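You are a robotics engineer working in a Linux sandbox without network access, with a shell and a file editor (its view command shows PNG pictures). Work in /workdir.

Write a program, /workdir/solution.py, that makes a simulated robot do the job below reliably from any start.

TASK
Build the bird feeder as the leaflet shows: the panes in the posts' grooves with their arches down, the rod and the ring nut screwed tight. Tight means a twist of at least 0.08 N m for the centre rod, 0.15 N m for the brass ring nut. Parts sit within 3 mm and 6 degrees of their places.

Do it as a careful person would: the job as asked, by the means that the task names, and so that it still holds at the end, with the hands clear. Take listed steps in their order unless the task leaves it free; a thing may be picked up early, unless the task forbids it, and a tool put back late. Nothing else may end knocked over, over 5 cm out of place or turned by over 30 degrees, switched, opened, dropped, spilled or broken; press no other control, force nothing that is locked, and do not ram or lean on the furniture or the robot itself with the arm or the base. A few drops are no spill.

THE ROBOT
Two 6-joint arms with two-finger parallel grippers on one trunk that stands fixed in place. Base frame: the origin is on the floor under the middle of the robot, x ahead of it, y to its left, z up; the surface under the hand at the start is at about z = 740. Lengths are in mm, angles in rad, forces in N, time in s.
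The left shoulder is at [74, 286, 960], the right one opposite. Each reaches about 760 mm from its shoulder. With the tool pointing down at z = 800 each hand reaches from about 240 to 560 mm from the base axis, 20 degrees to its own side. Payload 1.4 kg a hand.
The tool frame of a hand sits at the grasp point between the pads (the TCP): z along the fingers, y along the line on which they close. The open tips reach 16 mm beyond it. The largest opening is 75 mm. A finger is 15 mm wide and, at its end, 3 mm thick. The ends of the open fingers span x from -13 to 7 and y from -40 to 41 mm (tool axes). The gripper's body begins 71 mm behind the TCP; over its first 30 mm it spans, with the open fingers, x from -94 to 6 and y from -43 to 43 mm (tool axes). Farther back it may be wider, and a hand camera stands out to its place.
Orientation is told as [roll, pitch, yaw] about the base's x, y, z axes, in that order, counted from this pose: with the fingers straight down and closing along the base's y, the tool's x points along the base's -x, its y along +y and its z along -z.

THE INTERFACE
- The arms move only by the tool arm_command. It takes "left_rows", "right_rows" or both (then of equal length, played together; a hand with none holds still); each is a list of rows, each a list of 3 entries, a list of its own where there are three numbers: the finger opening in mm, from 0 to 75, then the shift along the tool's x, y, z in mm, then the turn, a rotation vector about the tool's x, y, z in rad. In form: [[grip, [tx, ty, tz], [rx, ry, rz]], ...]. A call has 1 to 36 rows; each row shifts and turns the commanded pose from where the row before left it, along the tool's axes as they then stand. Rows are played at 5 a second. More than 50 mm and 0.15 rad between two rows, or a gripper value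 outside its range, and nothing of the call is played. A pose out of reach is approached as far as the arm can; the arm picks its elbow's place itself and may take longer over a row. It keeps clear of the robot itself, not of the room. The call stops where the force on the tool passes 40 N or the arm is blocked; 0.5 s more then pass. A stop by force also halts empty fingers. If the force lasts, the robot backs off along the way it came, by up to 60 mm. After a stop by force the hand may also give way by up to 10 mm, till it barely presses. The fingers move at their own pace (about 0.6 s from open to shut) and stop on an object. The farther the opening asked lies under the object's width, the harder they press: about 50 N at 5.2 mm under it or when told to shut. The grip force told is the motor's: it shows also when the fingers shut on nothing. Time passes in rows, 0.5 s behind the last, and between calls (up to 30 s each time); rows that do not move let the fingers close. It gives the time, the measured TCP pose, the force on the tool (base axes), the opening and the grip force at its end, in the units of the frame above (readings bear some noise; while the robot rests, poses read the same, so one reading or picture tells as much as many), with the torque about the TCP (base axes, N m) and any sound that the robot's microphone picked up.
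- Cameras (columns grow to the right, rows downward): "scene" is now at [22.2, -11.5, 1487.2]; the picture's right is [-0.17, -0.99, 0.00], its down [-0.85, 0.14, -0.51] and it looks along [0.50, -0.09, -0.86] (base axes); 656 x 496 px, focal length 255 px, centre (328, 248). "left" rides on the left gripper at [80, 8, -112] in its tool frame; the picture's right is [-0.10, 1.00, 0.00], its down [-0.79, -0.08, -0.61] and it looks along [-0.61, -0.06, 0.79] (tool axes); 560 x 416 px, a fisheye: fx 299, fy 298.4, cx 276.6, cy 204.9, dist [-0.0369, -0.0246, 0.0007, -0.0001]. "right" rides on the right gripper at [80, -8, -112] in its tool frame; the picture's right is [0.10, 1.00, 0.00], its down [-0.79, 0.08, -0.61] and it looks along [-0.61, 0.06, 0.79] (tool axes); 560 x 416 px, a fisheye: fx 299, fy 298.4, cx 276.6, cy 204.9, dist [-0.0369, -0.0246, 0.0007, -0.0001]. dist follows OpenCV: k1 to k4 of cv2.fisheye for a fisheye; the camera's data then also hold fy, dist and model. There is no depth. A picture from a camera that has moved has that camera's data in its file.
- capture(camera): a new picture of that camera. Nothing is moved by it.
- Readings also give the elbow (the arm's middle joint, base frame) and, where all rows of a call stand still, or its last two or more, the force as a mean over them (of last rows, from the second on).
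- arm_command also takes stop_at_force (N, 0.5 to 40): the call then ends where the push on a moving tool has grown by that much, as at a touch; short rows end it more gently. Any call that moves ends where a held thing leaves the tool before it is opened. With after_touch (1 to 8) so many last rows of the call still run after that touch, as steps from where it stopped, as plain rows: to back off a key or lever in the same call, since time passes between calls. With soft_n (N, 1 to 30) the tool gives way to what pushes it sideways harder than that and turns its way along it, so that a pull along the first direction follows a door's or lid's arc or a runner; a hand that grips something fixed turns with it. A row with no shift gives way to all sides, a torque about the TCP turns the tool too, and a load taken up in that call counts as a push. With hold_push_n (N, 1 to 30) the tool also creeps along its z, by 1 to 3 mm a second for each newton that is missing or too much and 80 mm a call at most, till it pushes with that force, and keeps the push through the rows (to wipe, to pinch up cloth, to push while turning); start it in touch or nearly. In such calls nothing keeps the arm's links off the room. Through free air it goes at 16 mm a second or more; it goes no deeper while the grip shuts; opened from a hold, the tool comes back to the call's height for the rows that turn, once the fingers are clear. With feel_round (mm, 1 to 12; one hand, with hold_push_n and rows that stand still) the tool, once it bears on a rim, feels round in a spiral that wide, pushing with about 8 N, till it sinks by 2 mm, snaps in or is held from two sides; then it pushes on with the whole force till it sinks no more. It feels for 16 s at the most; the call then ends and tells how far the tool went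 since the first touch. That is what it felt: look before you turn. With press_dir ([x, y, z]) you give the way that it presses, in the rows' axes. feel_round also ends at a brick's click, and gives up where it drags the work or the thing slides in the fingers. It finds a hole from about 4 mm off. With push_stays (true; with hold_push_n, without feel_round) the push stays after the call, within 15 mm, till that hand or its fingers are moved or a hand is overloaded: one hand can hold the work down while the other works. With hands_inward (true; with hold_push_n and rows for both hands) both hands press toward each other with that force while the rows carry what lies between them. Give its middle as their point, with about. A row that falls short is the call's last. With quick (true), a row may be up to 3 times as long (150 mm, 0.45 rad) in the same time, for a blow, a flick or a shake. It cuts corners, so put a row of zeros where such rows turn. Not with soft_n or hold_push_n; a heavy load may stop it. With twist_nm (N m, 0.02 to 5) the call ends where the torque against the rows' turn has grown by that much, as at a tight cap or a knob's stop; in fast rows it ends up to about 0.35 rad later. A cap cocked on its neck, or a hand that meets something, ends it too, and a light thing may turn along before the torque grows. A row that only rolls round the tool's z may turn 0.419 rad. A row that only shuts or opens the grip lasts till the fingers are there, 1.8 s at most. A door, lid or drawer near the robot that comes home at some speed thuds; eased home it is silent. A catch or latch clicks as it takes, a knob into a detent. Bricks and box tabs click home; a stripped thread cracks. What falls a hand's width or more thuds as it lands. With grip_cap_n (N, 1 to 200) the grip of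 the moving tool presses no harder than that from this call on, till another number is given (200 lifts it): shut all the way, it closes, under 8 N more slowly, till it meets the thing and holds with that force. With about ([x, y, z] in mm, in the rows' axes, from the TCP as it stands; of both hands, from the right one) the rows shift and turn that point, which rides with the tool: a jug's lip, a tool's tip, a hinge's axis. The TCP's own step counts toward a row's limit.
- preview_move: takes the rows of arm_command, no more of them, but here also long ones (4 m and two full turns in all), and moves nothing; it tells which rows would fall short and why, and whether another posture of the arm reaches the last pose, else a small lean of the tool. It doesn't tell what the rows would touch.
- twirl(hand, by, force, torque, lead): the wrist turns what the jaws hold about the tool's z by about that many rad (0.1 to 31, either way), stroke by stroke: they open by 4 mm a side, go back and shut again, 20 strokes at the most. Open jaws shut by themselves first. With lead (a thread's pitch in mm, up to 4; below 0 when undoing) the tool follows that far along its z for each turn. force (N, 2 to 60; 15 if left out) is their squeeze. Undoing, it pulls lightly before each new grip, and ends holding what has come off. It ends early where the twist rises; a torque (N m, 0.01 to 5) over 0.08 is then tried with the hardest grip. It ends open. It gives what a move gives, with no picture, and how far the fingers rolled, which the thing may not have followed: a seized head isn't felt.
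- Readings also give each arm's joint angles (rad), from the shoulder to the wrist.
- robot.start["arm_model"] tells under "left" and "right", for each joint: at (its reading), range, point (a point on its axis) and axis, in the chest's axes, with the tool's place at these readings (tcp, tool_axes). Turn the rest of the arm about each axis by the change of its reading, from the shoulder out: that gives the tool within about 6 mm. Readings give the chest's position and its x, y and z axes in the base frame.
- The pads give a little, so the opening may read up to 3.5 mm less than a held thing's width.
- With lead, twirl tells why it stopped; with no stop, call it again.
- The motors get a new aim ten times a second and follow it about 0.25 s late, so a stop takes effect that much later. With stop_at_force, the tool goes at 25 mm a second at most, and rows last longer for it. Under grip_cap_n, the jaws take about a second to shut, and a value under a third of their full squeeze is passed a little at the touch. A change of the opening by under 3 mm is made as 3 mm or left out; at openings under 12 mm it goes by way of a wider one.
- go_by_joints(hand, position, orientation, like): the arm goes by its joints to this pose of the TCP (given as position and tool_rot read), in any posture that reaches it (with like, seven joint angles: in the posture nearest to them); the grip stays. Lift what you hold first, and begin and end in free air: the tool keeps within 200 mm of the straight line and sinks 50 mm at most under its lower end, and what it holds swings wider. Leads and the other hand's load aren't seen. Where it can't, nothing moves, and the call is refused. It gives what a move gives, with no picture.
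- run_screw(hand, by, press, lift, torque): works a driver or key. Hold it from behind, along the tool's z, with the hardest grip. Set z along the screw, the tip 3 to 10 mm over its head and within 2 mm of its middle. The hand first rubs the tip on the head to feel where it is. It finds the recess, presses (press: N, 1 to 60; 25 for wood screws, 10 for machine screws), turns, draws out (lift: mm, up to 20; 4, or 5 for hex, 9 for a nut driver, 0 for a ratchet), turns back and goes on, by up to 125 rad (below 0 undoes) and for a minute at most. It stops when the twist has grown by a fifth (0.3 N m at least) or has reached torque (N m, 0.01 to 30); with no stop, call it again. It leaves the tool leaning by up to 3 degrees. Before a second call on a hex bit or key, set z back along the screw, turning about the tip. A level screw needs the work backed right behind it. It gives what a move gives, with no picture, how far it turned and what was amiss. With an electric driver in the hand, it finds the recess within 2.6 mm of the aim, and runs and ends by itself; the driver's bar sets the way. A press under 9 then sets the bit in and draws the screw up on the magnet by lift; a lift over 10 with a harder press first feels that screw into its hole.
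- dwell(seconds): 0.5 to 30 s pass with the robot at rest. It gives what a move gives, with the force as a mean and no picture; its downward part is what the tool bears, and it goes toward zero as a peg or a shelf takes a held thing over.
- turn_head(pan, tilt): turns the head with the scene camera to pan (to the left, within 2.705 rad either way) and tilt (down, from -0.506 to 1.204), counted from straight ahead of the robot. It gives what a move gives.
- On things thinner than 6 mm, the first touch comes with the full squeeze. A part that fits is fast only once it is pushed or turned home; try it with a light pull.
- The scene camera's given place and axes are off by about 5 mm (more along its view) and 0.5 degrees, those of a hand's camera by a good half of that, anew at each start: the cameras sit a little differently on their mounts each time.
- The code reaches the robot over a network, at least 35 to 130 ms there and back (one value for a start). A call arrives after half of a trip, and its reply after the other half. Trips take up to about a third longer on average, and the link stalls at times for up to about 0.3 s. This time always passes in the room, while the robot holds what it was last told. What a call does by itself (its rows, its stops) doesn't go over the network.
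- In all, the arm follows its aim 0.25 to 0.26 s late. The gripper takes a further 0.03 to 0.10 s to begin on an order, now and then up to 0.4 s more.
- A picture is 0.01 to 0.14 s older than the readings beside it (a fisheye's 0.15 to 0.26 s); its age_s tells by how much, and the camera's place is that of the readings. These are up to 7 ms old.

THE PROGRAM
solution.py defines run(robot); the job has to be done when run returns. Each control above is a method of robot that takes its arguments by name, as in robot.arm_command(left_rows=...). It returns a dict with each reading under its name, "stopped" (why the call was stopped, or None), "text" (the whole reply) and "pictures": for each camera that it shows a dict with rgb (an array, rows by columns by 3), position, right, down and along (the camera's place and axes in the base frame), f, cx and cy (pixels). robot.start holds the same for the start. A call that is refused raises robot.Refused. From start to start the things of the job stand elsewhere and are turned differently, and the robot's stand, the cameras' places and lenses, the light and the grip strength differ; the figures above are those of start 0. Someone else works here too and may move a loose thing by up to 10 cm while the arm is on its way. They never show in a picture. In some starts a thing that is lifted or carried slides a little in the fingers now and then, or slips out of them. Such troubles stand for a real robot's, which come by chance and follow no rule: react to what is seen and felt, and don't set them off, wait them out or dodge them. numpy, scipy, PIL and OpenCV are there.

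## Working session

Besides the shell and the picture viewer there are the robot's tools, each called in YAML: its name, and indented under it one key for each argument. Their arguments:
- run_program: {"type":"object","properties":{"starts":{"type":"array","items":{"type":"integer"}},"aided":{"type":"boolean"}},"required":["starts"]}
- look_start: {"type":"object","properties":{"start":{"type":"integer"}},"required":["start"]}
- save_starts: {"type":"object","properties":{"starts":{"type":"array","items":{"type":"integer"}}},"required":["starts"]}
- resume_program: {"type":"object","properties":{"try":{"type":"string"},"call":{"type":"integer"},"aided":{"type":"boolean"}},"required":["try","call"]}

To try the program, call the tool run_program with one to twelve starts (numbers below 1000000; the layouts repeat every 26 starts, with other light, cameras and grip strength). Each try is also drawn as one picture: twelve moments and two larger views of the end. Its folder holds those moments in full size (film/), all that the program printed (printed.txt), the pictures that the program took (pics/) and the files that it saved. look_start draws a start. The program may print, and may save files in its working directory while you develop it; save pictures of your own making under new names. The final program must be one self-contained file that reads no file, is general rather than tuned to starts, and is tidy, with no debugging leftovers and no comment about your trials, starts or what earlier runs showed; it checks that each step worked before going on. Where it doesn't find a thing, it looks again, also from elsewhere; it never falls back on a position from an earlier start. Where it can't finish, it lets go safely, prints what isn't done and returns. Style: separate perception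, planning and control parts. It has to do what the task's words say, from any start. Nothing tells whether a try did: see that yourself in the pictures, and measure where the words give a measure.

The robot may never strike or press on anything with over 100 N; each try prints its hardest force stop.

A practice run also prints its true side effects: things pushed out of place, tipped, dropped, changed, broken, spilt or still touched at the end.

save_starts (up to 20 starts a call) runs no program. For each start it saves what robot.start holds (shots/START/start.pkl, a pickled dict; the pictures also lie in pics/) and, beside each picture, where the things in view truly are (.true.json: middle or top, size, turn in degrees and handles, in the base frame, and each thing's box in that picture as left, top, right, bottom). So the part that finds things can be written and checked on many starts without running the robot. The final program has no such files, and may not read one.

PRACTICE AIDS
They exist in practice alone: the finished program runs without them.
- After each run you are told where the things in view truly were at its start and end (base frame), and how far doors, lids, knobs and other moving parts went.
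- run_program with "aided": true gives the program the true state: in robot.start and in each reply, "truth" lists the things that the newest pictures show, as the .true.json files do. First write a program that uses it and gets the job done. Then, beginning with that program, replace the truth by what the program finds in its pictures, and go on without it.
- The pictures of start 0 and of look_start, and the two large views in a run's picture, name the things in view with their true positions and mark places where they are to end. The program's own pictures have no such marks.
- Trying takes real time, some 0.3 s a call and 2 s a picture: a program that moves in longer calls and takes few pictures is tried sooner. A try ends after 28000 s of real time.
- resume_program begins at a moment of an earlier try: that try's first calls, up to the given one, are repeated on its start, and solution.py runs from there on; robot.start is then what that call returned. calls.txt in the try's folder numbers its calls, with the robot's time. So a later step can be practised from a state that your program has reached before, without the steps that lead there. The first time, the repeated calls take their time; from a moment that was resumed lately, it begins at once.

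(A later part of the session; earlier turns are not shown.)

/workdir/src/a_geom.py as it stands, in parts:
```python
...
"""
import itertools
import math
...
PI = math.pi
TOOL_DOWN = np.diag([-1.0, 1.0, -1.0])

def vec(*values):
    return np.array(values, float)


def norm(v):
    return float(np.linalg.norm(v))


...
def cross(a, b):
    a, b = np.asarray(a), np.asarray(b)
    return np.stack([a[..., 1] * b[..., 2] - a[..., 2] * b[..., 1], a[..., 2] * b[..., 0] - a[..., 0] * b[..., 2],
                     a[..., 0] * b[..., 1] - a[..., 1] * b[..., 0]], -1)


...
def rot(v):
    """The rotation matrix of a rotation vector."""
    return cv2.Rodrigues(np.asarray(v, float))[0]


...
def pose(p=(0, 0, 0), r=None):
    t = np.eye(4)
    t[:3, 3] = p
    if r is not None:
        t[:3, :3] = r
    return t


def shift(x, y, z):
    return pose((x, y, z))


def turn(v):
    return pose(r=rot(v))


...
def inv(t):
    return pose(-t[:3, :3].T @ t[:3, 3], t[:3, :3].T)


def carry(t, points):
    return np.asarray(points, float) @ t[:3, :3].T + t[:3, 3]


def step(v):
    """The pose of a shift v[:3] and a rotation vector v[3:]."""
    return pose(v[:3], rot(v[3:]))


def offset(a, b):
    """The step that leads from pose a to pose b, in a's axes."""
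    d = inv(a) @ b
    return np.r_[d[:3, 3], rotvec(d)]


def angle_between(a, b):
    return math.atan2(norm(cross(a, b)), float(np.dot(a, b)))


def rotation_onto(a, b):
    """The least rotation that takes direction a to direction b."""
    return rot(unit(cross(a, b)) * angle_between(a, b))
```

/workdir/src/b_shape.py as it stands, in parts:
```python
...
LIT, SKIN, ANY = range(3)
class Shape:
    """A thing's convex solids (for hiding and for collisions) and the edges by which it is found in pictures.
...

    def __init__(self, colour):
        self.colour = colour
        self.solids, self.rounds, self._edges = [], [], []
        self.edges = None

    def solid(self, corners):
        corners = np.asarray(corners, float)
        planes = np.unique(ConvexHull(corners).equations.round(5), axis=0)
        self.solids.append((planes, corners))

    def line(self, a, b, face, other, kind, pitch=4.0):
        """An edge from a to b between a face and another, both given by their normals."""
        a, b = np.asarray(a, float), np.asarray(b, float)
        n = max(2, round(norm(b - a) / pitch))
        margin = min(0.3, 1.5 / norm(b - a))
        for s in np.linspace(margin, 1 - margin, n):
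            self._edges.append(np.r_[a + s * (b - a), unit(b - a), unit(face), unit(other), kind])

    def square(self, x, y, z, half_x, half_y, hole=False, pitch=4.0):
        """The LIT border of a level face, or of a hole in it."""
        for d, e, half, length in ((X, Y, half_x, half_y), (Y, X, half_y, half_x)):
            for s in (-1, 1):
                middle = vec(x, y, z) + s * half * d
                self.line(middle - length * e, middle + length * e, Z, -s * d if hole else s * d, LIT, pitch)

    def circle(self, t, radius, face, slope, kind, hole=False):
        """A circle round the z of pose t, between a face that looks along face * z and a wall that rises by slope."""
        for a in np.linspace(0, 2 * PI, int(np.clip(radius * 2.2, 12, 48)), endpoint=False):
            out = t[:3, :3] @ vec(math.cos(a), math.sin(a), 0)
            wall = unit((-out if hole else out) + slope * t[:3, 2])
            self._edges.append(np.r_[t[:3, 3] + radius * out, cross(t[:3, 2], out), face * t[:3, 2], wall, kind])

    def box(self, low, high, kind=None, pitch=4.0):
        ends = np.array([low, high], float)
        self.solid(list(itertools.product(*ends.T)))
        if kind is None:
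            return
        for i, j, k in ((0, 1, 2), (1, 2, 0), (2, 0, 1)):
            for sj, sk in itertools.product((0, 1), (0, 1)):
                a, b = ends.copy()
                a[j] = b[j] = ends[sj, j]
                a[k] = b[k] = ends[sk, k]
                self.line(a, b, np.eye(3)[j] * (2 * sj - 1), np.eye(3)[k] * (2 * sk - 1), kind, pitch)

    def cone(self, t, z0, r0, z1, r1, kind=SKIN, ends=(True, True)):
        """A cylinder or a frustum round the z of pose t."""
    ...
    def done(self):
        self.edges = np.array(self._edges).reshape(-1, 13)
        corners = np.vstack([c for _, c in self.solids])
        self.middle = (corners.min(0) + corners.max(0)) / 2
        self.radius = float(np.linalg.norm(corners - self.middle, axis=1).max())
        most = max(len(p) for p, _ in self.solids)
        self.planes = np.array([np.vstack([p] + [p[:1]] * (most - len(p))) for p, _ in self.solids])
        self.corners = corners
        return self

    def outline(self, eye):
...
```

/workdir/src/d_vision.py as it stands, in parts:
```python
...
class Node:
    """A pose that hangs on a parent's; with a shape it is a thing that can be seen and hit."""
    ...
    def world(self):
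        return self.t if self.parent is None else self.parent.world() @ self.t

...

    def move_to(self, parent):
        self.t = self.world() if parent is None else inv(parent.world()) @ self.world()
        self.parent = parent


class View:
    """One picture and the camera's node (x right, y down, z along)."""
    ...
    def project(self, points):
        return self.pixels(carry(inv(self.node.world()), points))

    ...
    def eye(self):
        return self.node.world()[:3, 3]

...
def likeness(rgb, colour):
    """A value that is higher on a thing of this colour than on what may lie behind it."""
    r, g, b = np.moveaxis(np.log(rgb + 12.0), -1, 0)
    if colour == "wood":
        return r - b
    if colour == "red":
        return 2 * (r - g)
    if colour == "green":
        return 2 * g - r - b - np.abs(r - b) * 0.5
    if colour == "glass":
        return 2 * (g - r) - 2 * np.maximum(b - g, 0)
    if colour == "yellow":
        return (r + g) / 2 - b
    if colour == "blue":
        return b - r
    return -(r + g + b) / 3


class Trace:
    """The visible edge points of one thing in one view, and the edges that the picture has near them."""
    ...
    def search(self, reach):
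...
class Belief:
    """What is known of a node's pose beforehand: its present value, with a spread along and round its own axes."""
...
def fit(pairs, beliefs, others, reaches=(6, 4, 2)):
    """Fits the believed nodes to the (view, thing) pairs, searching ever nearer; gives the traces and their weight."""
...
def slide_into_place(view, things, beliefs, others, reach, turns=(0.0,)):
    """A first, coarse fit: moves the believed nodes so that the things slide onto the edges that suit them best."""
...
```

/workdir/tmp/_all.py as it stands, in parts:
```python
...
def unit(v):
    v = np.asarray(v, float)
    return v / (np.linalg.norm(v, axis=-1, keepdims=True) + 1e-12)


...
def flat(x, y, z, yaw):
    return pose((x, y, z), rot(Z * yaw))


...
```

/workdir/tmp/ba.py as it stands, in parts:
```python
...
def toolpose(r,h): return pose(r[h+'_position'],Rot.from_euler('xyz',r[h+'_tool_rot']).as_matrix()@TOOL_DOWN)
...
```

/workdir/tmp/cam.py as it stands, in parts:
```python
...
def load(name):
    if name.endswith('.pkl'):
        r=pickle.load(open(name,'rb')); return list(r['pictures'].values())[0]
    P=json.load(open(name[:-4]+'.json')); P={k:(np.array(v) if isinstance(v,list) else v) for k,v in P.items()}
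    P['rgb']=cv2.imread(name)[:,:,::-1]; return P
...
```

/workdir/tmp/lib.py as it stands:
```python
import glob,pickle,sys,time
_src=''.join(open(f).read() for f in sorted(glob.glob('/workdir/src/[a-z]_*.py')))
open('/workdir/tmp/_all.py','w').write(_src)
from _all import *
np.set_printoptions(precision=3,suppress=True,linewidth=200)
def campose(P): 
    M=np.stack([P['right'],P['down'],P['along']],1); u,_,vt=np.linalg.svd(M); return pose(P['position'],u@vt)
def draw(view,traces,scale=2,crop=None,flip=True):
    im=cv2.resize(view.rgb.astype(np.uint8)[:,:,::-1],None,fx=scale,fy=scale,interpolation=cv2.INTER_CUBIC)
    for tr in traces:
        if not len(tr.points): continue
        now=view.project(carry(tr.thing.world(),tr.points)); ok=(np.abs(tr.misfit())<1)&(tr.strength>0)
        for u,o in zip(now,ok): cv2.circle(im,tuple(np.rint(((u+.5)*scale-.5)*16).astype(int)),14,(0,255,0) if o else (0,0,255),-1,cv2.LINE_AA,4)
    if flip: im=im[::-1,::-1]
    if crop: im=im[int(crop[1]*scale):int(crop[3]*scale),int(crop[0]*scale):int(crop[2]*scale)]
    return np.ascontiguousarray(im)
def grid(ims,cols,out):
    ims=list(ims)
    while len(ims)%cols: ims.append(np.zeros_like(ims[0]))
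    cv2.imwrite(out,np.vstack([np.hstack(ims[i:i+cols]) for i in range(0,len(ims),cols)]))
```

View /workdir/tmp/a.png

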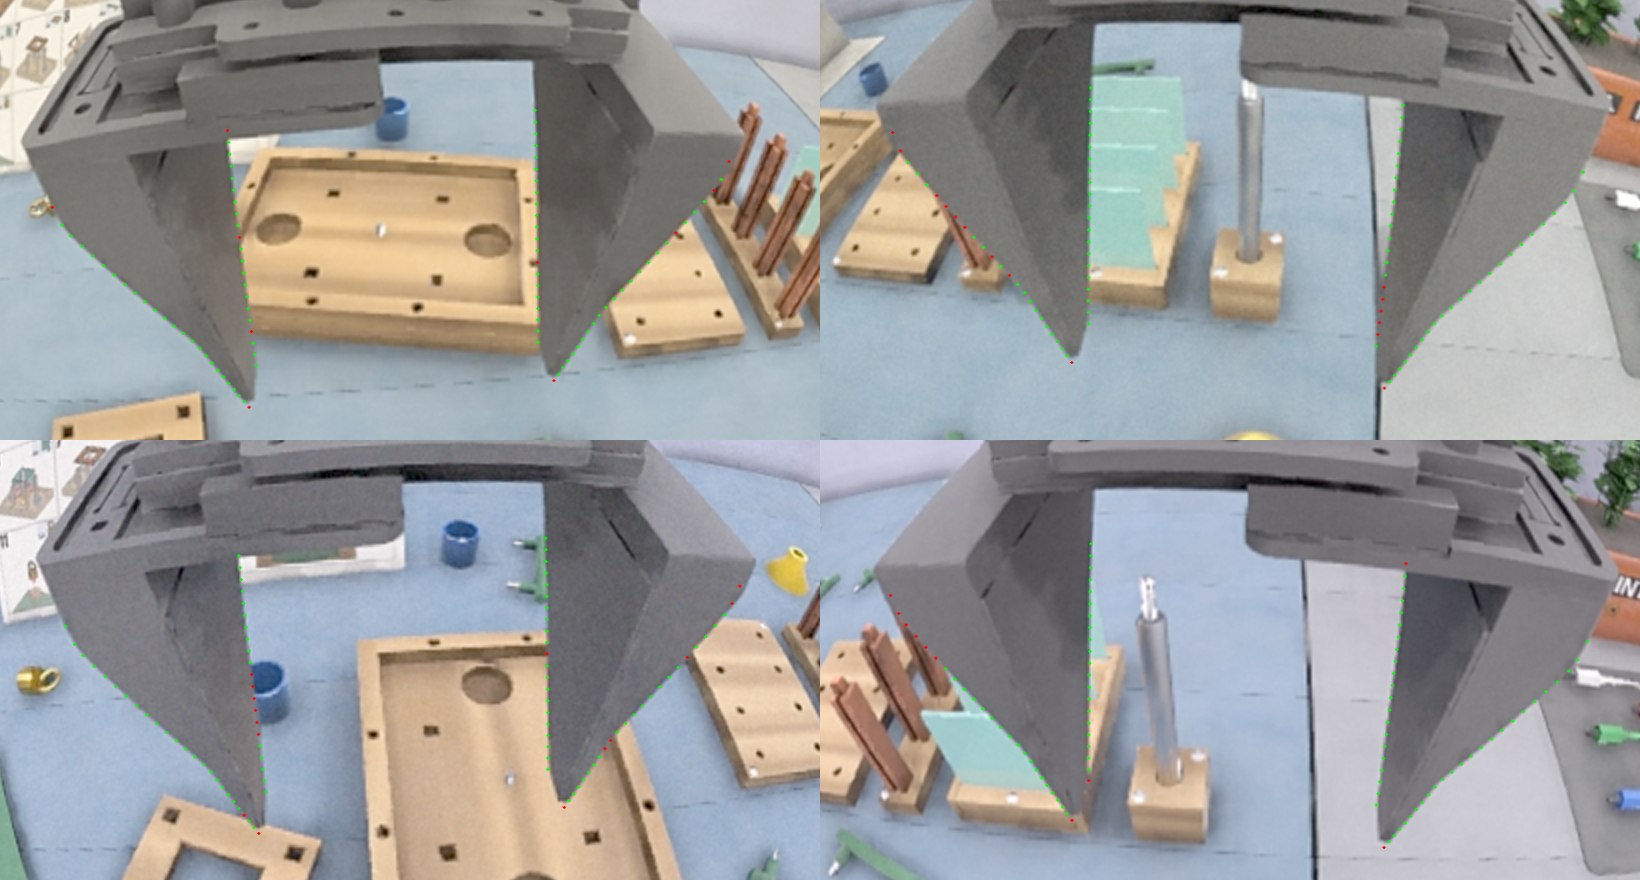

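```bash
cd /workdir && python - <<'E'
import re
s=open('src/a_geom.py').read()
s=s.replace('''def angle_between(a, b):''','''def adjoint(t):
    """Takes a small step at pose t, given in its axes, to the same motion as a step of the frame that t is given in."""
    a = np.zeros((6, 6))
    a[:3, :3] = a[3:, 3:] = t[:3, :3]
    a[:3, 3:] = cross(t[:3, 3], t[:3, :3].T).T
    return a


def between(a, b, share):
    """The pose so far along the straight way from pose a to pose b."""
    return a @ step(offset(a, b) * share)


def angle_between(a, b):''')
s=s.replace('''def carry(t, points):''','''def inv_all(ts):
    back = np.zeros_like(ts)
    back[..., :3, :3] = np.swapaxes(ts[..., :3, :3], -1, -2)
    back[..., :3, 3:] = -back[..., :3, :3] @ ts[..., :3, 3:]
    back[..., 3, 3] = 1
    return back


def carry(t, points):''')
s=s.replace("TOOL_DOWN = np.diag","TABLE = 740.0\nTOOL_DOWN = np.diag")
open('src/a_geom.py','w').write(s)

s=open('src/b_shape.py').read()
s=s.replace('''    def __init__(self, colour):
        self.colour = colour
        self.solids, self.rounds, self._edges = [], [], []
        self.edges = None

    def solid(self, corners):
        corners = np.asarray(corners, float)
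        planes = np.unique(ConvexHull(corners).equations.round(5), axis=0)
        self.solids.append((planes, corners))
''','''    def __init__(self, colour, grain=8.0):
        self.colour, self.grain = colour, grain
        self.solids, self.rounds, self._edges = [], [], []

    def solid(self, corners):
        corners = np.asarray(corners, float)
        planes = np.unique(ConvexHull(corners).equations.round(5), axis=0)
        self.solids.append((planes, corners, self.grain))
''')
s=s.replace("corners = np.vstack([c for _, c in self.solids])","corners = np.vstack([solid[1] for solid in self.solids])")
s=s.replace('''        most = max(len(p) for p, _ in self.solids)
        self.planes = np.array([np.vstack([p] + [p[:1]] * (most - len(p))) for p, _ in self.solids])
        self.corners = corners
        return self
''','''        most = max(len(solid[0]) for solid in self.solids)
        self.planes = np.array([np.vstack([p] + [p[:1]] * (most - len(p))) for p, _, _ in self.solids])
        self.corners = corners
        return self

    @functools.cached_property
    def beads(self):
        """Small balls (x, y, z, radius) spread over the surface; they stand for the shape when it is moved."""
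        beads = []
        for _, corners, grain in self.solids:
            points = [corners]
            for a, b, c in corners[ConvexHull(corners).simplices]:
                n = math.ceil(2 * max(norm(b - a), norm(c - a), norm(c - b)) / grain)
                u, v = np.triu_indices(n + 1)
                points.append(a + np.outer(u / n, b - a) + np.outer(1 - v / n, c - a))
            points = np.vstack(points)
            points = points[np.unique(np.floor(points / grain), axis=0, return_index=True)[1]]
            beads.append(np.c_[points, np.full(len(points), 0.35 * grain)])
        return np.vstack(beads)
''')
open('src/b_shape.py','w').write(s)
s=open('src/a_geom.py').read().replace("import itertools","import functools\nimport itertools"); open('src/a_geom.py','w').write(s)
E
cat > src/c_robot.py <<'E'


def finger_shape(side):
    """A finger, with its pad in the plane y = 0."""
    s = Shape("dark")
    sections = [(16, -4.5, 2.5), (-14.5, -29, 6.7), (-51.6, -58, 22.2), (-62, -90, 22.5)]
    for grain, pair in zip((4, 8, 12), zip(sections, sections[1:])):
        s.grain = grain
        s.solid([(x, side * y, z) for z, back, thick in pair for x in (back, 7) for y in (0, thick)])
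    outer = [(7, side * 1.6, 14), (7, side * 6.7, -14.5), (7, side * 22.2, -51.6)]
    inner = [(-4.5, 0, 16), (-26.4, side * 0.4, -10), (-40, side * 0.7, -30)]
    for a, b in zip(outer, outer[1:]):
        s.line(a, b, X, side * Y + 0.2 * Z, SKIN, 3)
    for a, b in zip(inner, inner[1:]):
        s.line(a, b, -side * Y, Z - X, SKIN, 3)
    return s.done()


def gripper_shape():
    s = Shape("dark", 11)
    s.box((-94, -43, -98), (7, 43, -62))
    s.grain = 18
    s.cone(shift(-44, 0, 0), -200, 30, -98, 30, None)
    return s.done()


def camera_shape(side):
    """A hand camera's case and bracket, in the tool's frame."""
    s = Shape("dark", 10)
    case = pose((82, side * 8, -114.5), rot(Y * -0.66))
    s.solid(carry(case, list(itertools.product((-12, 12), (-12, 12), (-22, 0)))))
    s.solid([(x, y + dy, z + dz) for x, y, z in ((-16, 0, -124), (85, side * 8, -124))
             for dy in (-6, 6) for dz in (-6, 6)])
    return s.done()


def limb_shape(*rods):
    """A link of an arm, made of round rods, each given by its two ends and its radius."""
    s = Shape("dark", 26)
    for a, b, radius in rods:
        s.cone(pose(a, rotation_onto(Z, vec(*b) - a)), 0, radius, norm(vec(*b) - a), radius, None)
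    return s.done()


def plate_shape():
    """The plate that the arms stand on."""
    s = Shape("dark")
    s.box((-200, -400, 840), (130, 400, 900))
    return s.done()
E
cat > src/e_arm.py <<'E'


# ======================================================================================================================
# Perception: the arms, and the joint estimate of their errors and of the things' places
# ======================================================================================================================

class Arm:
    """An arm as a chain of nodes. Its readings follow the nominal chain, its true pose the calibrated one."""

    OFFSET, RISE, UPPER, FORE, WRIST, TOOL = 20.0, 41.0, 264.0, vec(-60, 0, 245), 74.0, vec(43.9, 0, 166.4)
    STIFFNESS = vec(80, 80, 80, 11, 10, 10)
    MOST_BEND = 2.35

    def __init__(self, name, start):
        model = start["arm_model"][name]
        self.name, self.side = name, 1 if name == "left" else -1
        self.real = [i for i, (low, high) in enumerate(model["range"]) if high > low]
        self.low, self.high = np.array(model["range"])[self.real].T
        self.high[2] = self.MOST_BEND
        self.foot = np.add(model["point"][0], start["chest position"])
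        self.axes = np.array([-self.side * Z, Y, Y, Y, -self.side * X, Y])
        flange = turn(X * self.side * PI / 2) @ pose(self.TOOL)
        self.nominal = [pose(self.foot), shift(self.OFFSET, 0, self.RISE), pose(Z * self.UPPER), pose(self.FORE),
                        pose(Z * self.WRIST), pose(), flange]
        limbs = {1: limb_shape(((0, 0, 0), (0, 0, self.UPPER + 20), 42)),
                 2: limb_shape(((-55, 0, -10), self.FORE, 36)),
                 3: limb_shape(((0, -36, 0), (0, 36, 0), 32), ((-92, 0, self.WRIST), (-30, 0, self.WRIST), 30),
                               ((-30, 0, 0), (-55, 0, 50), 26))}
        self.links, self.joints, parent = [], [], None
        for i in range(6):
            self.links.append(Node(self.nominal[i], parent))
            parent = Node(pose(), self.links[-1], limbs.get(i), "arm")
            self.joints.append(parent)
        self.tool = Node(flange, parent, gripper_shape(), "gripper")
        self.fingers = [Node(pose(), self.tool, finger_shape(side), "finger") for side in (1, -1)]
        self.case = Node(pose(), self.tool, camera_shape(self.side), "camera")
        self.body = [self.joints[i] for i in limbs] + [self.tool, self.case] + self.fingers
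        self.q, self.gap, self.held = np.zeros(6), 0.0, None
        self.read(start)
        self.camera = Node(inv(self.reading) @ camera_pose(start["pictures"][name]), self.tool)

    def read(self, reply):
        self.q = np.array(reply[self.name + "_joint angles"])[self.real]
        self.gap = float(reply[self.name + "_finger_gap"])
        self.reading = self.forward(self.q, nominal=True)
        for joint, axis, angle in zip(self.joints, self.axes, self.q):
            joint.t = turn(axis * angle)
        for finger, side in zip(self.fingers, (1, -1)):
            finger.t = shift(0, side * self.gap / 2, 0)

    def frames(self, q, nominal=False):
        """The six joints' frames and the tool's, for any array of postures."""
        q = np.asarray(q, float)
        links = self.nominal if nominal else [node.t for node in self.links + [self.tool]]
        frames, t = [], np.eye(4)
        for i, axis in enumerate(self.axes):
            k = np.zeros((4, 4))
            k[:3, :3] = cross(axis, np.eye(3)).T
            angle = q[..., i, None, None]
            t = t @ links[i] @ (np.eye(4) + np.sin(angle) * k + (1 - np.cos(angle)) * (k @ k))
            frames.append(t)
        return frames + [t @ links[6]]

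    def forward(self, q, nominal=False):
        return self.frames(q, nominal)[6]

    def jacobian(self, q):
        """How the TCP shifts and the tool turns, in the base's axes, for each joint."""
        frames = self.frames(q)
        axes = np.array([t[:3, :3] @ axis for t, axis in zip(frames, self.axes)])
        return np.vstack([cross(axes, frames[6][:3, 3] - np.array(frames)[:6, :3, 3]).T, axes.T])

    def _solve(self, t):
        """The nominal chain's postures for an array of tool poses; out of reach, the elbow is straight."""
        wrist = t[..., :3, 3] - t[..., :3, :3] @ self.TOOL - self.foot
        yaw = np.arctan2(wrist[..., 1], wrist[..., 0])
        c, s = np.cos(yaw)[..., None], np.sin(yaw)[..., None]
        ahead, aside, up = c * t[..., 0, :3] + s * t[..., 1, :3], c * t[..., 1, :3] - s * t[..., 0, :3], t[..., 2, :3]
        swing = np.arccos(np.clip(-self.side * aside[..., 2], -1, 1))
        pitch = (np.arctan2(ahead[..., 2], up[..., 2]) + PI / 2) % (2 * PI) - PI / 2
        c, s = np.cos(pitch), np.sin(pitch)
        roll = np.arctan2(-(ahead[..., 0] * s + up[..., 0] * c) * np.cos(swing)
                          - self.side * aside[..., 0] * np.sin(swing), ahead[..., 0] * c - up[..., 0] * s)
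        u = np.hypot(wrist[..., 0], wrist[..., 1]) - self.OFFSET - self.WRIST * s
        v = wrist[..., 2] - self.RISE - self.WRIST * c
        fore = norm(self.FORE)
        bend = np.arccos(np.clip((u * u + v * v - self.UPPER ** 2 - fore ** 2) / (2 * self.UPPER * fore), -1, 1))
        shoulder = np.arctan2(u, v) - np.arctan2(fore * np.sin(bend), self.UPPER + fore * np.cos(bend))
        elbow = bend + math.atan2(-self.FORE[0], self.FORE[2])
        return np.stack([-self.side * yaw, shoulder, elbow, pitch - shoulder - elbow, swing, roll], -1)

    def inverse(self, t, rounds=4):
        """The postures that truly bring the tool to an array of poses, and how far each keeps from the limits."""
        t = np.asarray(t, float)
        aim = t
        for _ in range(rounds):
            q = self._solve(aim)
            error = inv_all(self.forward(q)) @ t
            aim = self.forward(q, nominal=True) @ error
        q = self._solve(aim)
        return q, self.room(q)

    def room(self, q):
        """How far postures keep from the joints' limits and from a straight elbow."""
        straight = math.atan2(-self.FORE[0], self.FORE[2]) + 0.15
        return np.minimum(np.minimum(q - self.low, self.high - q).min(-1), (q[..., 2] - straight) / 2)


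class Estimate:
    """The covariance of the errors of all uncertain nodes: links, camera mounts and things."""

    def __init__(self):
        self.slots, self.covariance = {}, np.zeros((0, 0))

    def doubt(self, node, spread, afresh=False, axes=None):
        """Adds uncertainty to a node: a spread along and round its own axes, or those of a pose in its frame."""
        if node not in self.slots:
            self.slots[node] = slice(len(self.covariance), len(self.covariance) + 6)
            self.covariance = np.pad(self.covariance, (0, 6))
        slot = self.slots[node]
        if afresh:
            self.covariance[slot] = self.covariance[:, slot] = 0
        root = (np.eye(6) if axes is None else adjoint(axes)) * spread
        self.covariance[slot, slot] += root @ root.T

    def fade(self, node, mean, keep, spread):
        """Lets a node's error, which is drawn anew from place to place, relax toward its mean."""
        slot = self.slots[node]
        node.t = between(mean, node.t, keep)
        self.covariance[slot] *= keep
        self.covariance[:, slot] *= keep
        self.doubt(node, np.multiply(spread, math.sqrt(1 - keep ** 2)))

    def _columns(self, node, reference):
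        """How the errors move a node, in its own axes, as seen from a reference (None for the room)."""
        back, columns = inv(node.world()), np.zeros((6, len(self.covariance)))
        for sign, link in ((1, node), (-1, reference)):
            while link is not None:
                if link in self.slots:
                    columns[:, self.slots[link]] += sign * adjoint(back @ link.world())
                link = link.parent
        return columns

    def spread(self, node, reference=None):
        columns = self._columns(node, reference)
        return columns @ self.covariance @ columns.T

    def learn(self, node, reference, before, change, after):
        """Takes in that a node's pose, seen from a reference, went from a covariance to another by some change."""
        goal = relative(node, reference) @ step(change)
        columns = self._columns(node, reference)
        gain = self.covariance @ columns.T @ np.linalg.inv(before)
        errors = gain @ change
        goal = goal @ step(columns @ errors - change)
        for _ in range(2):
            for each, slot in self.slots.items():
                each.t = each.t @ step(errors[slot])
            errors = gain @ offset(relative(node, reference), goal)
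        self.covariance -= gain @ (before - after) @ gain.T
        self.covariance = (self.covariance + self.covariance.T) / 2

    def tell(self, node, reference, t, spread):
        """Takes in that a node has pose t in a reference's frame, with a spread along and round its own axes."""
        before = self.spread(node, reference) + 1e-9 * np.eye(6)
        gain = before @ np.linalg.inv(before + np.diag(np.square(spread)))
        self.learn(node, reference, before, gain @ offset(relative(node, reference), t), before - gain @ before)

    def rehang(self, node, parent):
        """Hangs a node on another parent, where it is now."""
        slot, columns = self.slots[node], self._columns(node, parent)
        rows = columns @ self.covariance
        self.covariance[slot], self.covariance[:, slot] = rows, rows.T
        self.covariance[slot, slot] = rows @ columns.T
        node.t, node.parent = relative(node, parent), parent
E
python - <<'E'
s=open('/workdir/src/d_vision.py').read()
s=s.replace('''    def move_to(self, parent):
        self.t = self.world() if parent is None else inv(parent.world()) @ self.world()
        self.parent = parent
''','''
def relative(node, reference):
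    """A node's pose in the frame of another, or of the room."""
    return node.world() if reference is None else inv(reference.world()) @ node.world()


def camera_pose(picture):
    u, _, vt = np.linalg.svd(np.stack([picture["right"], picture["down"], picture["along"]], 1))
    return pose(picture["position"], u @ vt)
''').replace("\n\n\n\ndef relative","\n\n\ndef relative")
open('/workdir/src/d_vision.py','w').write(s)
E
cd tmp && cat > t1.py <<'E'
from ba import *
E=pickle.load(open('../runs/007_start18/log.pkl','rb')); S=E['start']
arms={h:Arm(h,S) for h in('left','right')}
for h,a in arms.items():
    es=[]
    for l in E['log']:
        a.read(l['r']); es.append(offset(toolpose(l['r'],h),a.tool.world()))
        q,room=a.inverse(a.tool.world()); assert np.abs(q-a.q).max()<1e-6,(q,a.q)
    print(h,np.mean(es,0),np.std(es,0),[len(n.shape.beads) for n in a.body])
ims=[]
D=pickle.load(open('../runs/006_start1/log.pkl','rb'))
for l in [E['log'][i] for i in(100,104,103,110,114)]+[D['log'][116]]+[E['log'][105]]:
    for a in arms.values(): a.read(l['r'])
    v=View(l['pic'],Node(campose(l['pic']))); im=np.ascontiguousarray(cv2.resize((255*(v.rgb/255)**.6).astype(np.uint8)[:,:,::-1],None,fx=1,fy=1))
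    for h,a in arms.items():
        if h==l['hand']: continue
        for n in a.body+[Node(pose(),None,plate_shape())]:
            for _,c,_ in n.shape.solids:
                hull=ConvexHull(c)
                for tri in hull.simplices:
                    for i in range(3):
                        pts=carry(n.world(),c[tri[i]]+np.linspace(0,1,12)[:,None]*(c[tri[i-1]]-c[tri[i]]))
                        if np.sum(np.abs(c[tri[i]]-c[tri[i-1]])>1e-3)>1 and n.parent is None: continue
                        if (carry(inv(v.node.world()),pts)[:,2]>20).all(): cv2.polylines(im,[np.rint(v.project(pts)).astype(np.int32)],False,(0,0,255),1)
    im=cv2.addWeighted(im,.4,(255*(v.rgb/255)**.6).astype(np.uint8)[:,:,::-1],.6,0)
    ims.append(im[::-1,::-1] if l['hand']!='scene' else cv2.resize(im,(560,416)))
grid(ims,3,'a.png')
E
python t1.py
```

```text
left [-0.176  0.206 -0.185  0.     0.    -0.001] [0.283 0.188 0.137 0.    0.001 0.001] [148, 134, 103, 326, 96, 254, 325]
right [-0.241  0.036 -0.103  0.     0.    -0.   ] [0.301 0.268 0.253 0.001 0.001 0.001] [148, 134, 103, 326, 85, 254, 325]
```

View /workdir/tmp/a.png

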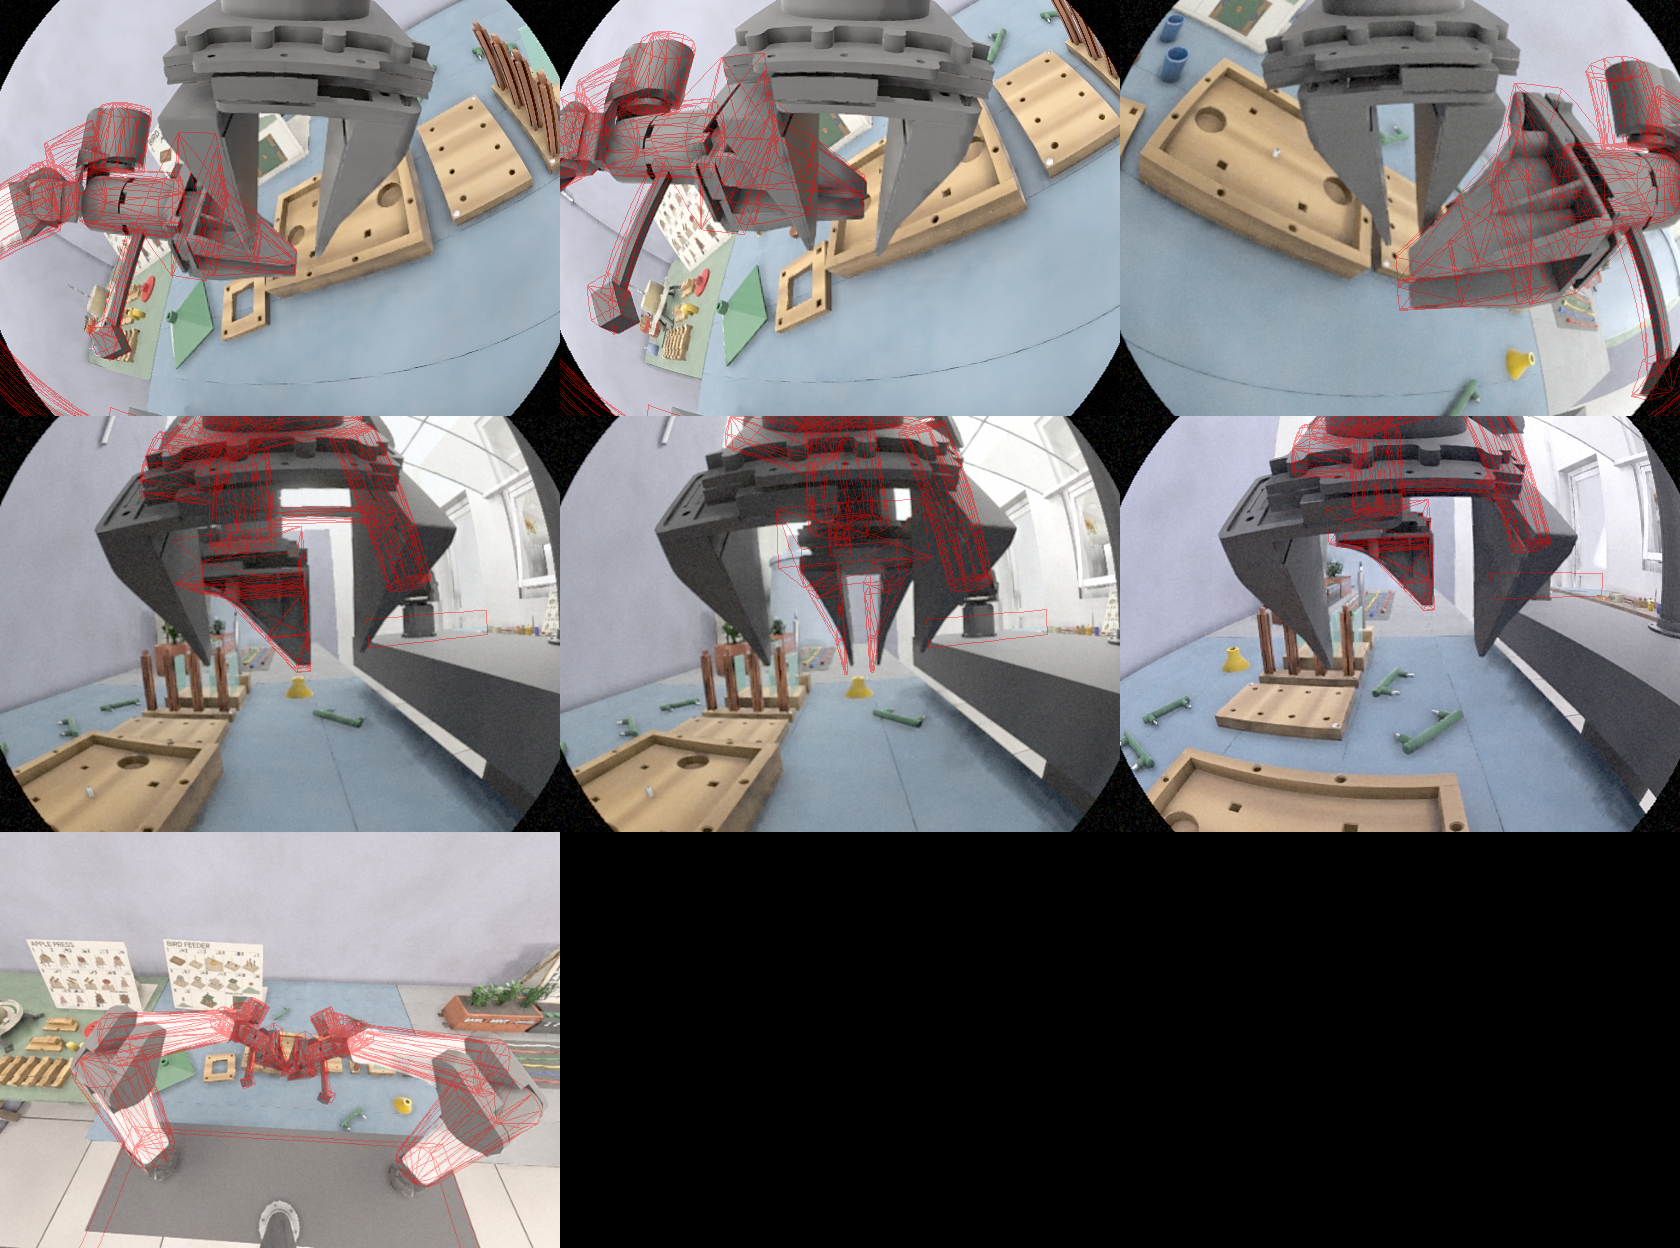

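```bash
cd /workdir && cat > src/c_things.py <<'E'


# Each part's origin is the middle of the face that it sits on when it is built in; z is up.
FLOOR, RIM, RECESS = 25.0, 39.0, 8.0
POST_LENGTH, TENON, POST_AT = 104.0, 8.0, 45.0
ROD_LENGTH, STUD = 172.0, 18.0
SIDES = (-1, 1)
CORNERS = tuple(itertools.product(SIDES, SIDES))


def base_shape(floor=FLOOR, rim=RIM, wall=14.0, bore=3.7, mortise=4.9, recess=19.0, stud=10.0):
    s = Shape("wood", 14)
    s.box((-120, -90, 0), (120, 90, floor))
    s.cone(pose(), floor, 3, floor + stud, 3, None)
    for k in SIDES:
        s.box((-120, k * (90 - wall), floor), (120, k * 90, rim))
        s.box((k * (120 - wall), -90, floor), (k * 120, 90, rim))
        s.circle(shift(k * 82, 0, floor), recess, 1, 0, LIT, True)
    for k, m in CORNERS:
        s.circle(shift(k * 113, m * 35, rim), bore, 1, 0, LIT, True)
        s.circle(shift(k * 35, m * 83, rim), bore, 1, 0, LIT, True)
        s.square(k * POST_AT, m * POST_AT, floor, mortise, mortise, True, 2.4)
    s.square(0, 0, rim, 120, 90, pitch=7.7)
    s.square(0, 0, rim, 120 - wall, 90 - wall, True, pitch=7.7)
    return s.done()


def block_shape(long, wide, high, holes=(), bore=3.7):
    """A wooden holder that is screwed to the table."""
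    s = Shape("wood")
    s.box((-long, -wide, 0), (long, wide, high))
    s.square(0, 0, high, long, wide, pitch=5.1)
    for x, y in holes:
        s.circle(shift(x, y, high), bore, 1, 0, LIT, True)
    return s.done()


def perch_block_shape(long=83.0, wide=55.0, high=16.0, apart=42.0, bore=3.7):
    return block_shape(long, wide, high, itertools.product(apart * (np.arange(4) - 1.5), (-35, 35)), bore)


def post_rack_shape(long=89.0, wide=16.0, high=14.0):
    return block_shape(long, wide, high)


def pane_rack_shape(long=80.0, wide=47.0, high=24.0):
    return block_shape(long, wide, high)


def rod_block_shape(half=20.0, high=40.0, bore=7.5):
    return block_shape(half, half, high, [(0, 0)], bore)


def rod_shape(radius=6.0, length=ROD_LENGTH, stud=STUD, thin=3.0):
    s = Shape("steel", 5)
    s.cone(pose(), 0, radius, length, radius, ANY)
    s.cone(pose(), length, thin, length + stud, thin, ANY, (False, True))
    return s.done()


def cone_shape(foot=31.0, skirt=2.0, neck=12.0, shoulder=28.0, high=38.0, bore=7.0):
    s = Shape("yellow")
    s.cone(pose(), 0, foot, skirt, foot, ends=(True, False))
    s.cone(pose(), skirt, foot, shoulder, neck, ends=(True, False))
    s.cone(pose(), shoulder, neck, high, neck, ends=(False, True))
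    s.circle(shift(0, 0, high), bore, 1, 0, LIT, True)
    return s.done()


def cup_shape(radius=18.0, high=34.0, inner=15.5):
    s = Shape("blue")
    s.cone(pose(), 0, radius, high, radius)
    s.circle(shift(0, 0, high), inner, 1, 0, LIT, True)
    return s.done()


def post_shape(half=8.0, length=POST_LENGTH, tenon=TENON, thin=4.0):
    """A post; its grooves face along +x and +y."""
    s = Shape("red", 5)
    s.box((-half, -half, 0), (half, half, length), SKIN, 3.1)
    s.box((-thin, -thin, -tenon), (thin, thin, 0))
    s.box((-thin, -thin, length), (thin, thin, length + tenon))
    return s.done()


def pane_shape(wide=40.0, thick=1.5, high=98.0):
    s = Shape("glass", 6)
    s.box((-wide, -thick, 0), (wide, thick, high), SKIN, 3.1)
    return s.done()


def frame_shape(half=58.0, inner=32.0, high=12.0, mortise=4.9):
    s = Shape("wood")
    for k in SIDES:
        s.box((-half, k * inner, 0), (half, k * half, high))
        s.box((k * inner, -half, 0), (k * half, half, high))
    s.square(0, 0, high, half, half, pitch=5.1)
    s.square(0, 0, high, inner, inner, True, 5.1)
    for k, m in CORNERS:
        s.square(k * POST_AT, m * POST_AT, high, mortise, mortise, True, 2.4)
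    return s.done()


def perch_shape(half=50.0, radius=6.0, high=21.0, leg=5.0, pin=10.0, thin=3.0):
    s = Shape("green", 5)
    s.cone(pose(Z * high, rot(Y * PI / 2)), -half, radius, half, radius)
    for k in SIDES:
        s.cone(shift(k * 35, 0, 0), 0, leg, high - radius, leg, ends=(True, False))
        s.cone(shift(k * 35, 0, 0), -pin, thin, 0, thin, None)
    return s.done()


def roof_shape(half=75.0, eave=2.0, top=12.0, ridge=40.0, neck=12.0, high=52.0, bore=6.5):
    s = Shape("green", 12)
    rings = [[(k * r, m * r, z) for k, m in ((1, 1), (-1, 1), (-1, -1), (1, -1))]
             for r, z in ((half, 0), (half, eave), (top, ridge))]
    s.solid(np.vstack(rings))
    slopes = [rot(Z * i * PI / 2) @ vec(ridge - eave, 0, half - top) for i in range(5)]
    for i in range(4):
        s.line(rings[0][i - 1], rings[0][i], -Z, slopes[i] * (1, 1, 0), SKIN, 5.1)
        s.line(rings[1][i - 1], rings[1][i], slopes[i], slopes[i] * (1, 1, 0), SKIN, 5.1)
        s.line(rings[1][i], rings[2][i], slopes[i], slopes[i + 1], SKIN, 5.1)
    s.grain = 5
    s.cone(pose(), ridge, neck, high, neck, ANY, (False, False))
    s.circle(shift(0, 0, high), neck, 1, 0, ANY)
    s.circle(shift(0, 0, high), bore, 1, 0, LIT, True)
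    return s.done()


def washer_shape(radius=15.0, high=8.0, bore=3.6):
    s = Shape("copper", 5)
    s.cone(pose(), 0, radius, high, radius)
    s.circle(shift(0, 0, high), bore, 1, 0, LIT, True)
    return s.done()


def nut_shape(radius=12.0, high=20.0, middle=33.0, ring=11.5, wire=2.5):
    """The ring nut; its ring lies in the plane y = 0."""
    s = Shape("brass", 5)
    s.cone(pose(), 0, radius, high, radius)
    centres = [vec(ring * math.sin(a), 0, middle + ring * math.cos(a)) for a in np.arange(13) * PI / 6]
    for a, b in zip(centres, centres[1:]):
        s.cone(pose(a, rotation_onto(Z, b - a)), 0, wire, norm(b - a), wire, ends=(False, False))
    return s.done()
E
python - <<'E'
s=open('/workdir/src/b_shape.py').read()
s=s.replace("ends = np.array([low, high], float)","ends = np.sort(np.array([low, high], float), 0)")
open('/workdir/src/b_shape.py','w').write(s)
s=open('/workdir/src/d_vision.py').read()
s=s.replace('''    if colour == "yellow":
        return (r + g) / 2 - b''','''    if colour in ("yellow", "brass"):
        return (r + g) / 2 - b''').replace('''    if colour == "wood":
        return r - b''','''    if colour in ("wood", "copper"):
        return r - b''')
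open('/workdir/src/d_vision.py','w').write(s)
E
cat > src/f_world.py <<'E'


class World:
    """The robot and the things as far as they are known, and how pictures improve on that."""

    SLACK = vec(0.15, 0.15, 0.15, 0.001, 0.001, 0.001)
    PLAY = vec(0.45, 0.45, 0.45, 0.0015, 0.0015, 0.0015)

    def __init__(self, start):
        self.estimate, self.things = Estimate(), []
        self.left, self.right = self.arms = [Arm(name, start) for name in ("left", "right")]
        self.plate = Node(pose(), None, plate_shape(), "plate")
        self.head = Node(camera_pose(start["pictures"]["scene"]))
        self.head_camera = Node(pose(), self.head)
        self.estimate.doubt(self.head_camera, (5, 5, 8, 0.009, 0.009, 0.009))
        for arm in self.arms:
            for i, (link, axis) in enumerate(zip(arm.links, arm.axes)):
                turns = (0.003 if i else 0.013) + 0.03 * np.abs(axis)
                self.estimate.doubt(link, np.r_[(0.5, 0.5, 0.5) if i else (6, 4, 2), turns])
            self.estimate.doubt(arm.tool, self.PLAY)
            self.estimate.doubt(arm.camera, (2.2, 2.2, 2.2, 0.004, 0.004, 0.004))

    def read(self, reply):
        for arm in self.arms:
            before = arm.q
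            arm.read(reply)
            moved = np.abs(arm.q - before).max()
            if moved > 0.003:
                self.estimate.fade(arm.tool, arm.nominal[6], 0.85 * math.exp(-moved / 0.4), self.PLAY)

    def view(self, name, picture):
        if name == "scene":
            self.head.t = camera_pose(picture)
            return View(picture, self.head_camera)
        return View(picture, (self.left if name == "left" else self.right).camera)

    def solids(self):
        return self.things + [self.plate] + self.left.body + self.right.body

    def try_fit(self, views, thing):
        """Fits a thing in some views, within what is known of it: (share of edges found, surprise, the fit's result)."""
        estimate, others = self.estimate, self.solids()
        camera = views[0].node
        before = estimate.spread(thing, camera) + np.diag(self.SLACK ** 2)
        belief = Belief(thing, before)
        reach, twist = pixel_doubt(views[0], thing, before)
        if reach > 4:
            turns = np.linspace(-twist, twist, 2 * int(twist / 0.03) + 1) if twist > 0.03 else (0.0,)
            slide_into_place(views[0], [thing], [belief], others, min(round(reach), 36), turns)
        traces, _ = fit([(view, thing) for view in views], [belief], others, (7, 5, 3, 2) if reach > 8 else (4, 3, 2))
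        count = sum(len(trace.points) for trace in traces)
        share = sum(trace.share() * len(trace.points) for trace in traces) / (count + 6)
        change = offset(belief.mean, thing.t)
        thing.t = belief.mean
        return share, change @ belief.weight @ change, (thing, camera, before, change, belief.covariance)

    def measure(self, view, thing, least=0.5):
        """Improves the estimate by a thing's edges in a view; tells whether the thing was seen where it should be."""
        share, surprise, result = self.try_fit([view], thing)
        if share < least or surprise > 40:
            return False
        self.estimate.learn(*result)
        return True


def pixel_doubt(view, thing, covariance):
    """How far, in pixels, a thing may show from where it is expected, and how far turned."""
    t, middle = thing.world(), thing.shape.middle
    sight = carry(inv(t), view.eye()) - middle
    moves = adjoint(pose(-middle))
    covariance = moves @ covariance @ moves.T
    across = np.eye(3) - np.outer(unit(sight), unit(sight))
    slide = math.sqrt(np.linalg.eigvalsh(across @ covariance[:3, :3] @ across)[-1])
    twist = math.sqrt(unit(sight) @ covariance[3:, 3:] @ unit(sight))
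    return 3 * slide * view.focal[0] / norm(sight), min(3 * twist, 0.3)
E
cd tmp && cat > t2.py <<'E'
from ba import *
ims=[]
for st in (9,13,17):
    D=pickle.load(open(f'../runs/005_start{st}/log.pkl','rb')); S=D['start']; W=World(S); T=S['truth']
    def add(shape,t,sp,name=''):
        n=Node(t,None,shape,name); W.things.append(n); W.estimate.doubt(n,sp,True); return n
    B=[t for t in T if t['name']=='feeder base'][0]; base=add(base_shape(),flat(*B['centre'][:2],740,np.radians(B['yaw'])),[1,1,.2,.001,.001,.01])
    px,py=min(t['centre'][:2] for t in T if 'post' in t['name'])
    racks=[Node(flat(px+dx,py+dy,740,0),None,s) for dx,dy,s in((68,104,perch_block_shape()),(69,0,post_rack_shape()),(58,-98,pane_rack_shape()),(8,-199,rod_block_shape()))]
    for a in W.arms:
        v=W.view(a.name,S['pictures'][a.name]); print([W.measure(v,f) for f in a.fingers])
    out=[]
    for l in D['log']:
        W.read(l['r'])
        if l['kind']=='pic' and l['hand']!='scene':
            v=W.view(l['hand'],l['pic']); t0=time.time(); sh,su,res=W.try_fit([v],base); W.estimate.learn(*res)
            c=res[3]; out.append((sh,su,norm(c[:3]),norm(c[3:])*1e3,time.time()-t0))
            if l['hand']=='right' and st==13:
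                trs=[Trace(v,n,W.solids()) for n in [base]+racks]
                for t in trs: t.search(2)
                ims.append(draw(v,trs,1))
    out=np.array(out); print(st,'\n',out.T[:4].round(1)[:,:14],out[14:].mean(0),out[14:].max(0)); print(base.t[:3,3],B['centre'])
grid(ims[:18:2],3,'a.png')
E
python t2.py
```

```text
[True, True]
[True, True]
9 
 [[ 1.   1.   0.9  1.   1.   0.9  0.9  1.   1.   0.9  1.   1.   0.9  0.9]
 [ 4.7  4.3  8.6  4.1  2.6  4.7  1.4  2.8 10.4  4.2  3.2  3.1  6.8  0.5]
 [17.4  2.9  1.   1.3  1.7  1.2  0.5  0.9  2.1  0.8  1.2  0.9  1.5  0.4]
 [77.9  6.5  8.   2.4  4.7  4.3  1.7  1.   4.   5.3  1.7  3.5  2.4  0.7]] [0.442 2.826 1.172 2.887 0.01 ] [ 0.981 18.213 16.323 43.993  0.042]
[406.303  34.907 740.026] [407.0, 35.0, 759.0]
[True, True]
[True, True]
13 
 [[ 1.   1.   1.   1.   1.   1.   1.   1.   1.   1.   1.   1.   1.   1. ]
 [ 2.2 10.   5.3  7.2  6.1  8.1  6.8  3.1  4.   7.6  1.1  1.3  2.7  3.7]
 [ 4.7  2.7  1.5  1.6  2.6  2.8  1.5  0.9  0.9  1.7  0.5  0.4  1.   0.9]
 [43.5  8.3  6.3  3.7  2.4  8.5  4.7  1.6  3.9  4.1  1.7  1.3  1.5  2.1]] [0.954 7.099 2.008 4.587 0.013] [ 0.986 20.543 16.278 46.041  0.035]
[434.772  43.998 739.984] [435.0, 44.0, 759.0]
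[True, True]
[True, True]
17 
 [[ 0.9  1.   1.   1.   1.   1.   1.   0.   0.   0.   0.   0.   0.   0. ]
 [ 2.9  2.9 12.5  5.2  1.7 18.   3.2  0.   0.   0.   0.   0.   0.   0. ]
 [14.3  4.5  4.   1.8  0.7  4.   0.8  0.   0.   0.   0.   0.   0.   0. ]
 [58.1 10.2 12.1  6.5  1.4  7.5  5.1  0.   0.   0.   0.   0.   0.   0. ]] [0.692 5.132 1.374 4.583 0.011] [ 0.97  17.516  8.037 61.729  0.036]
[399.767  90.131 740.019] [400.0, 90.0, 759.0]
```

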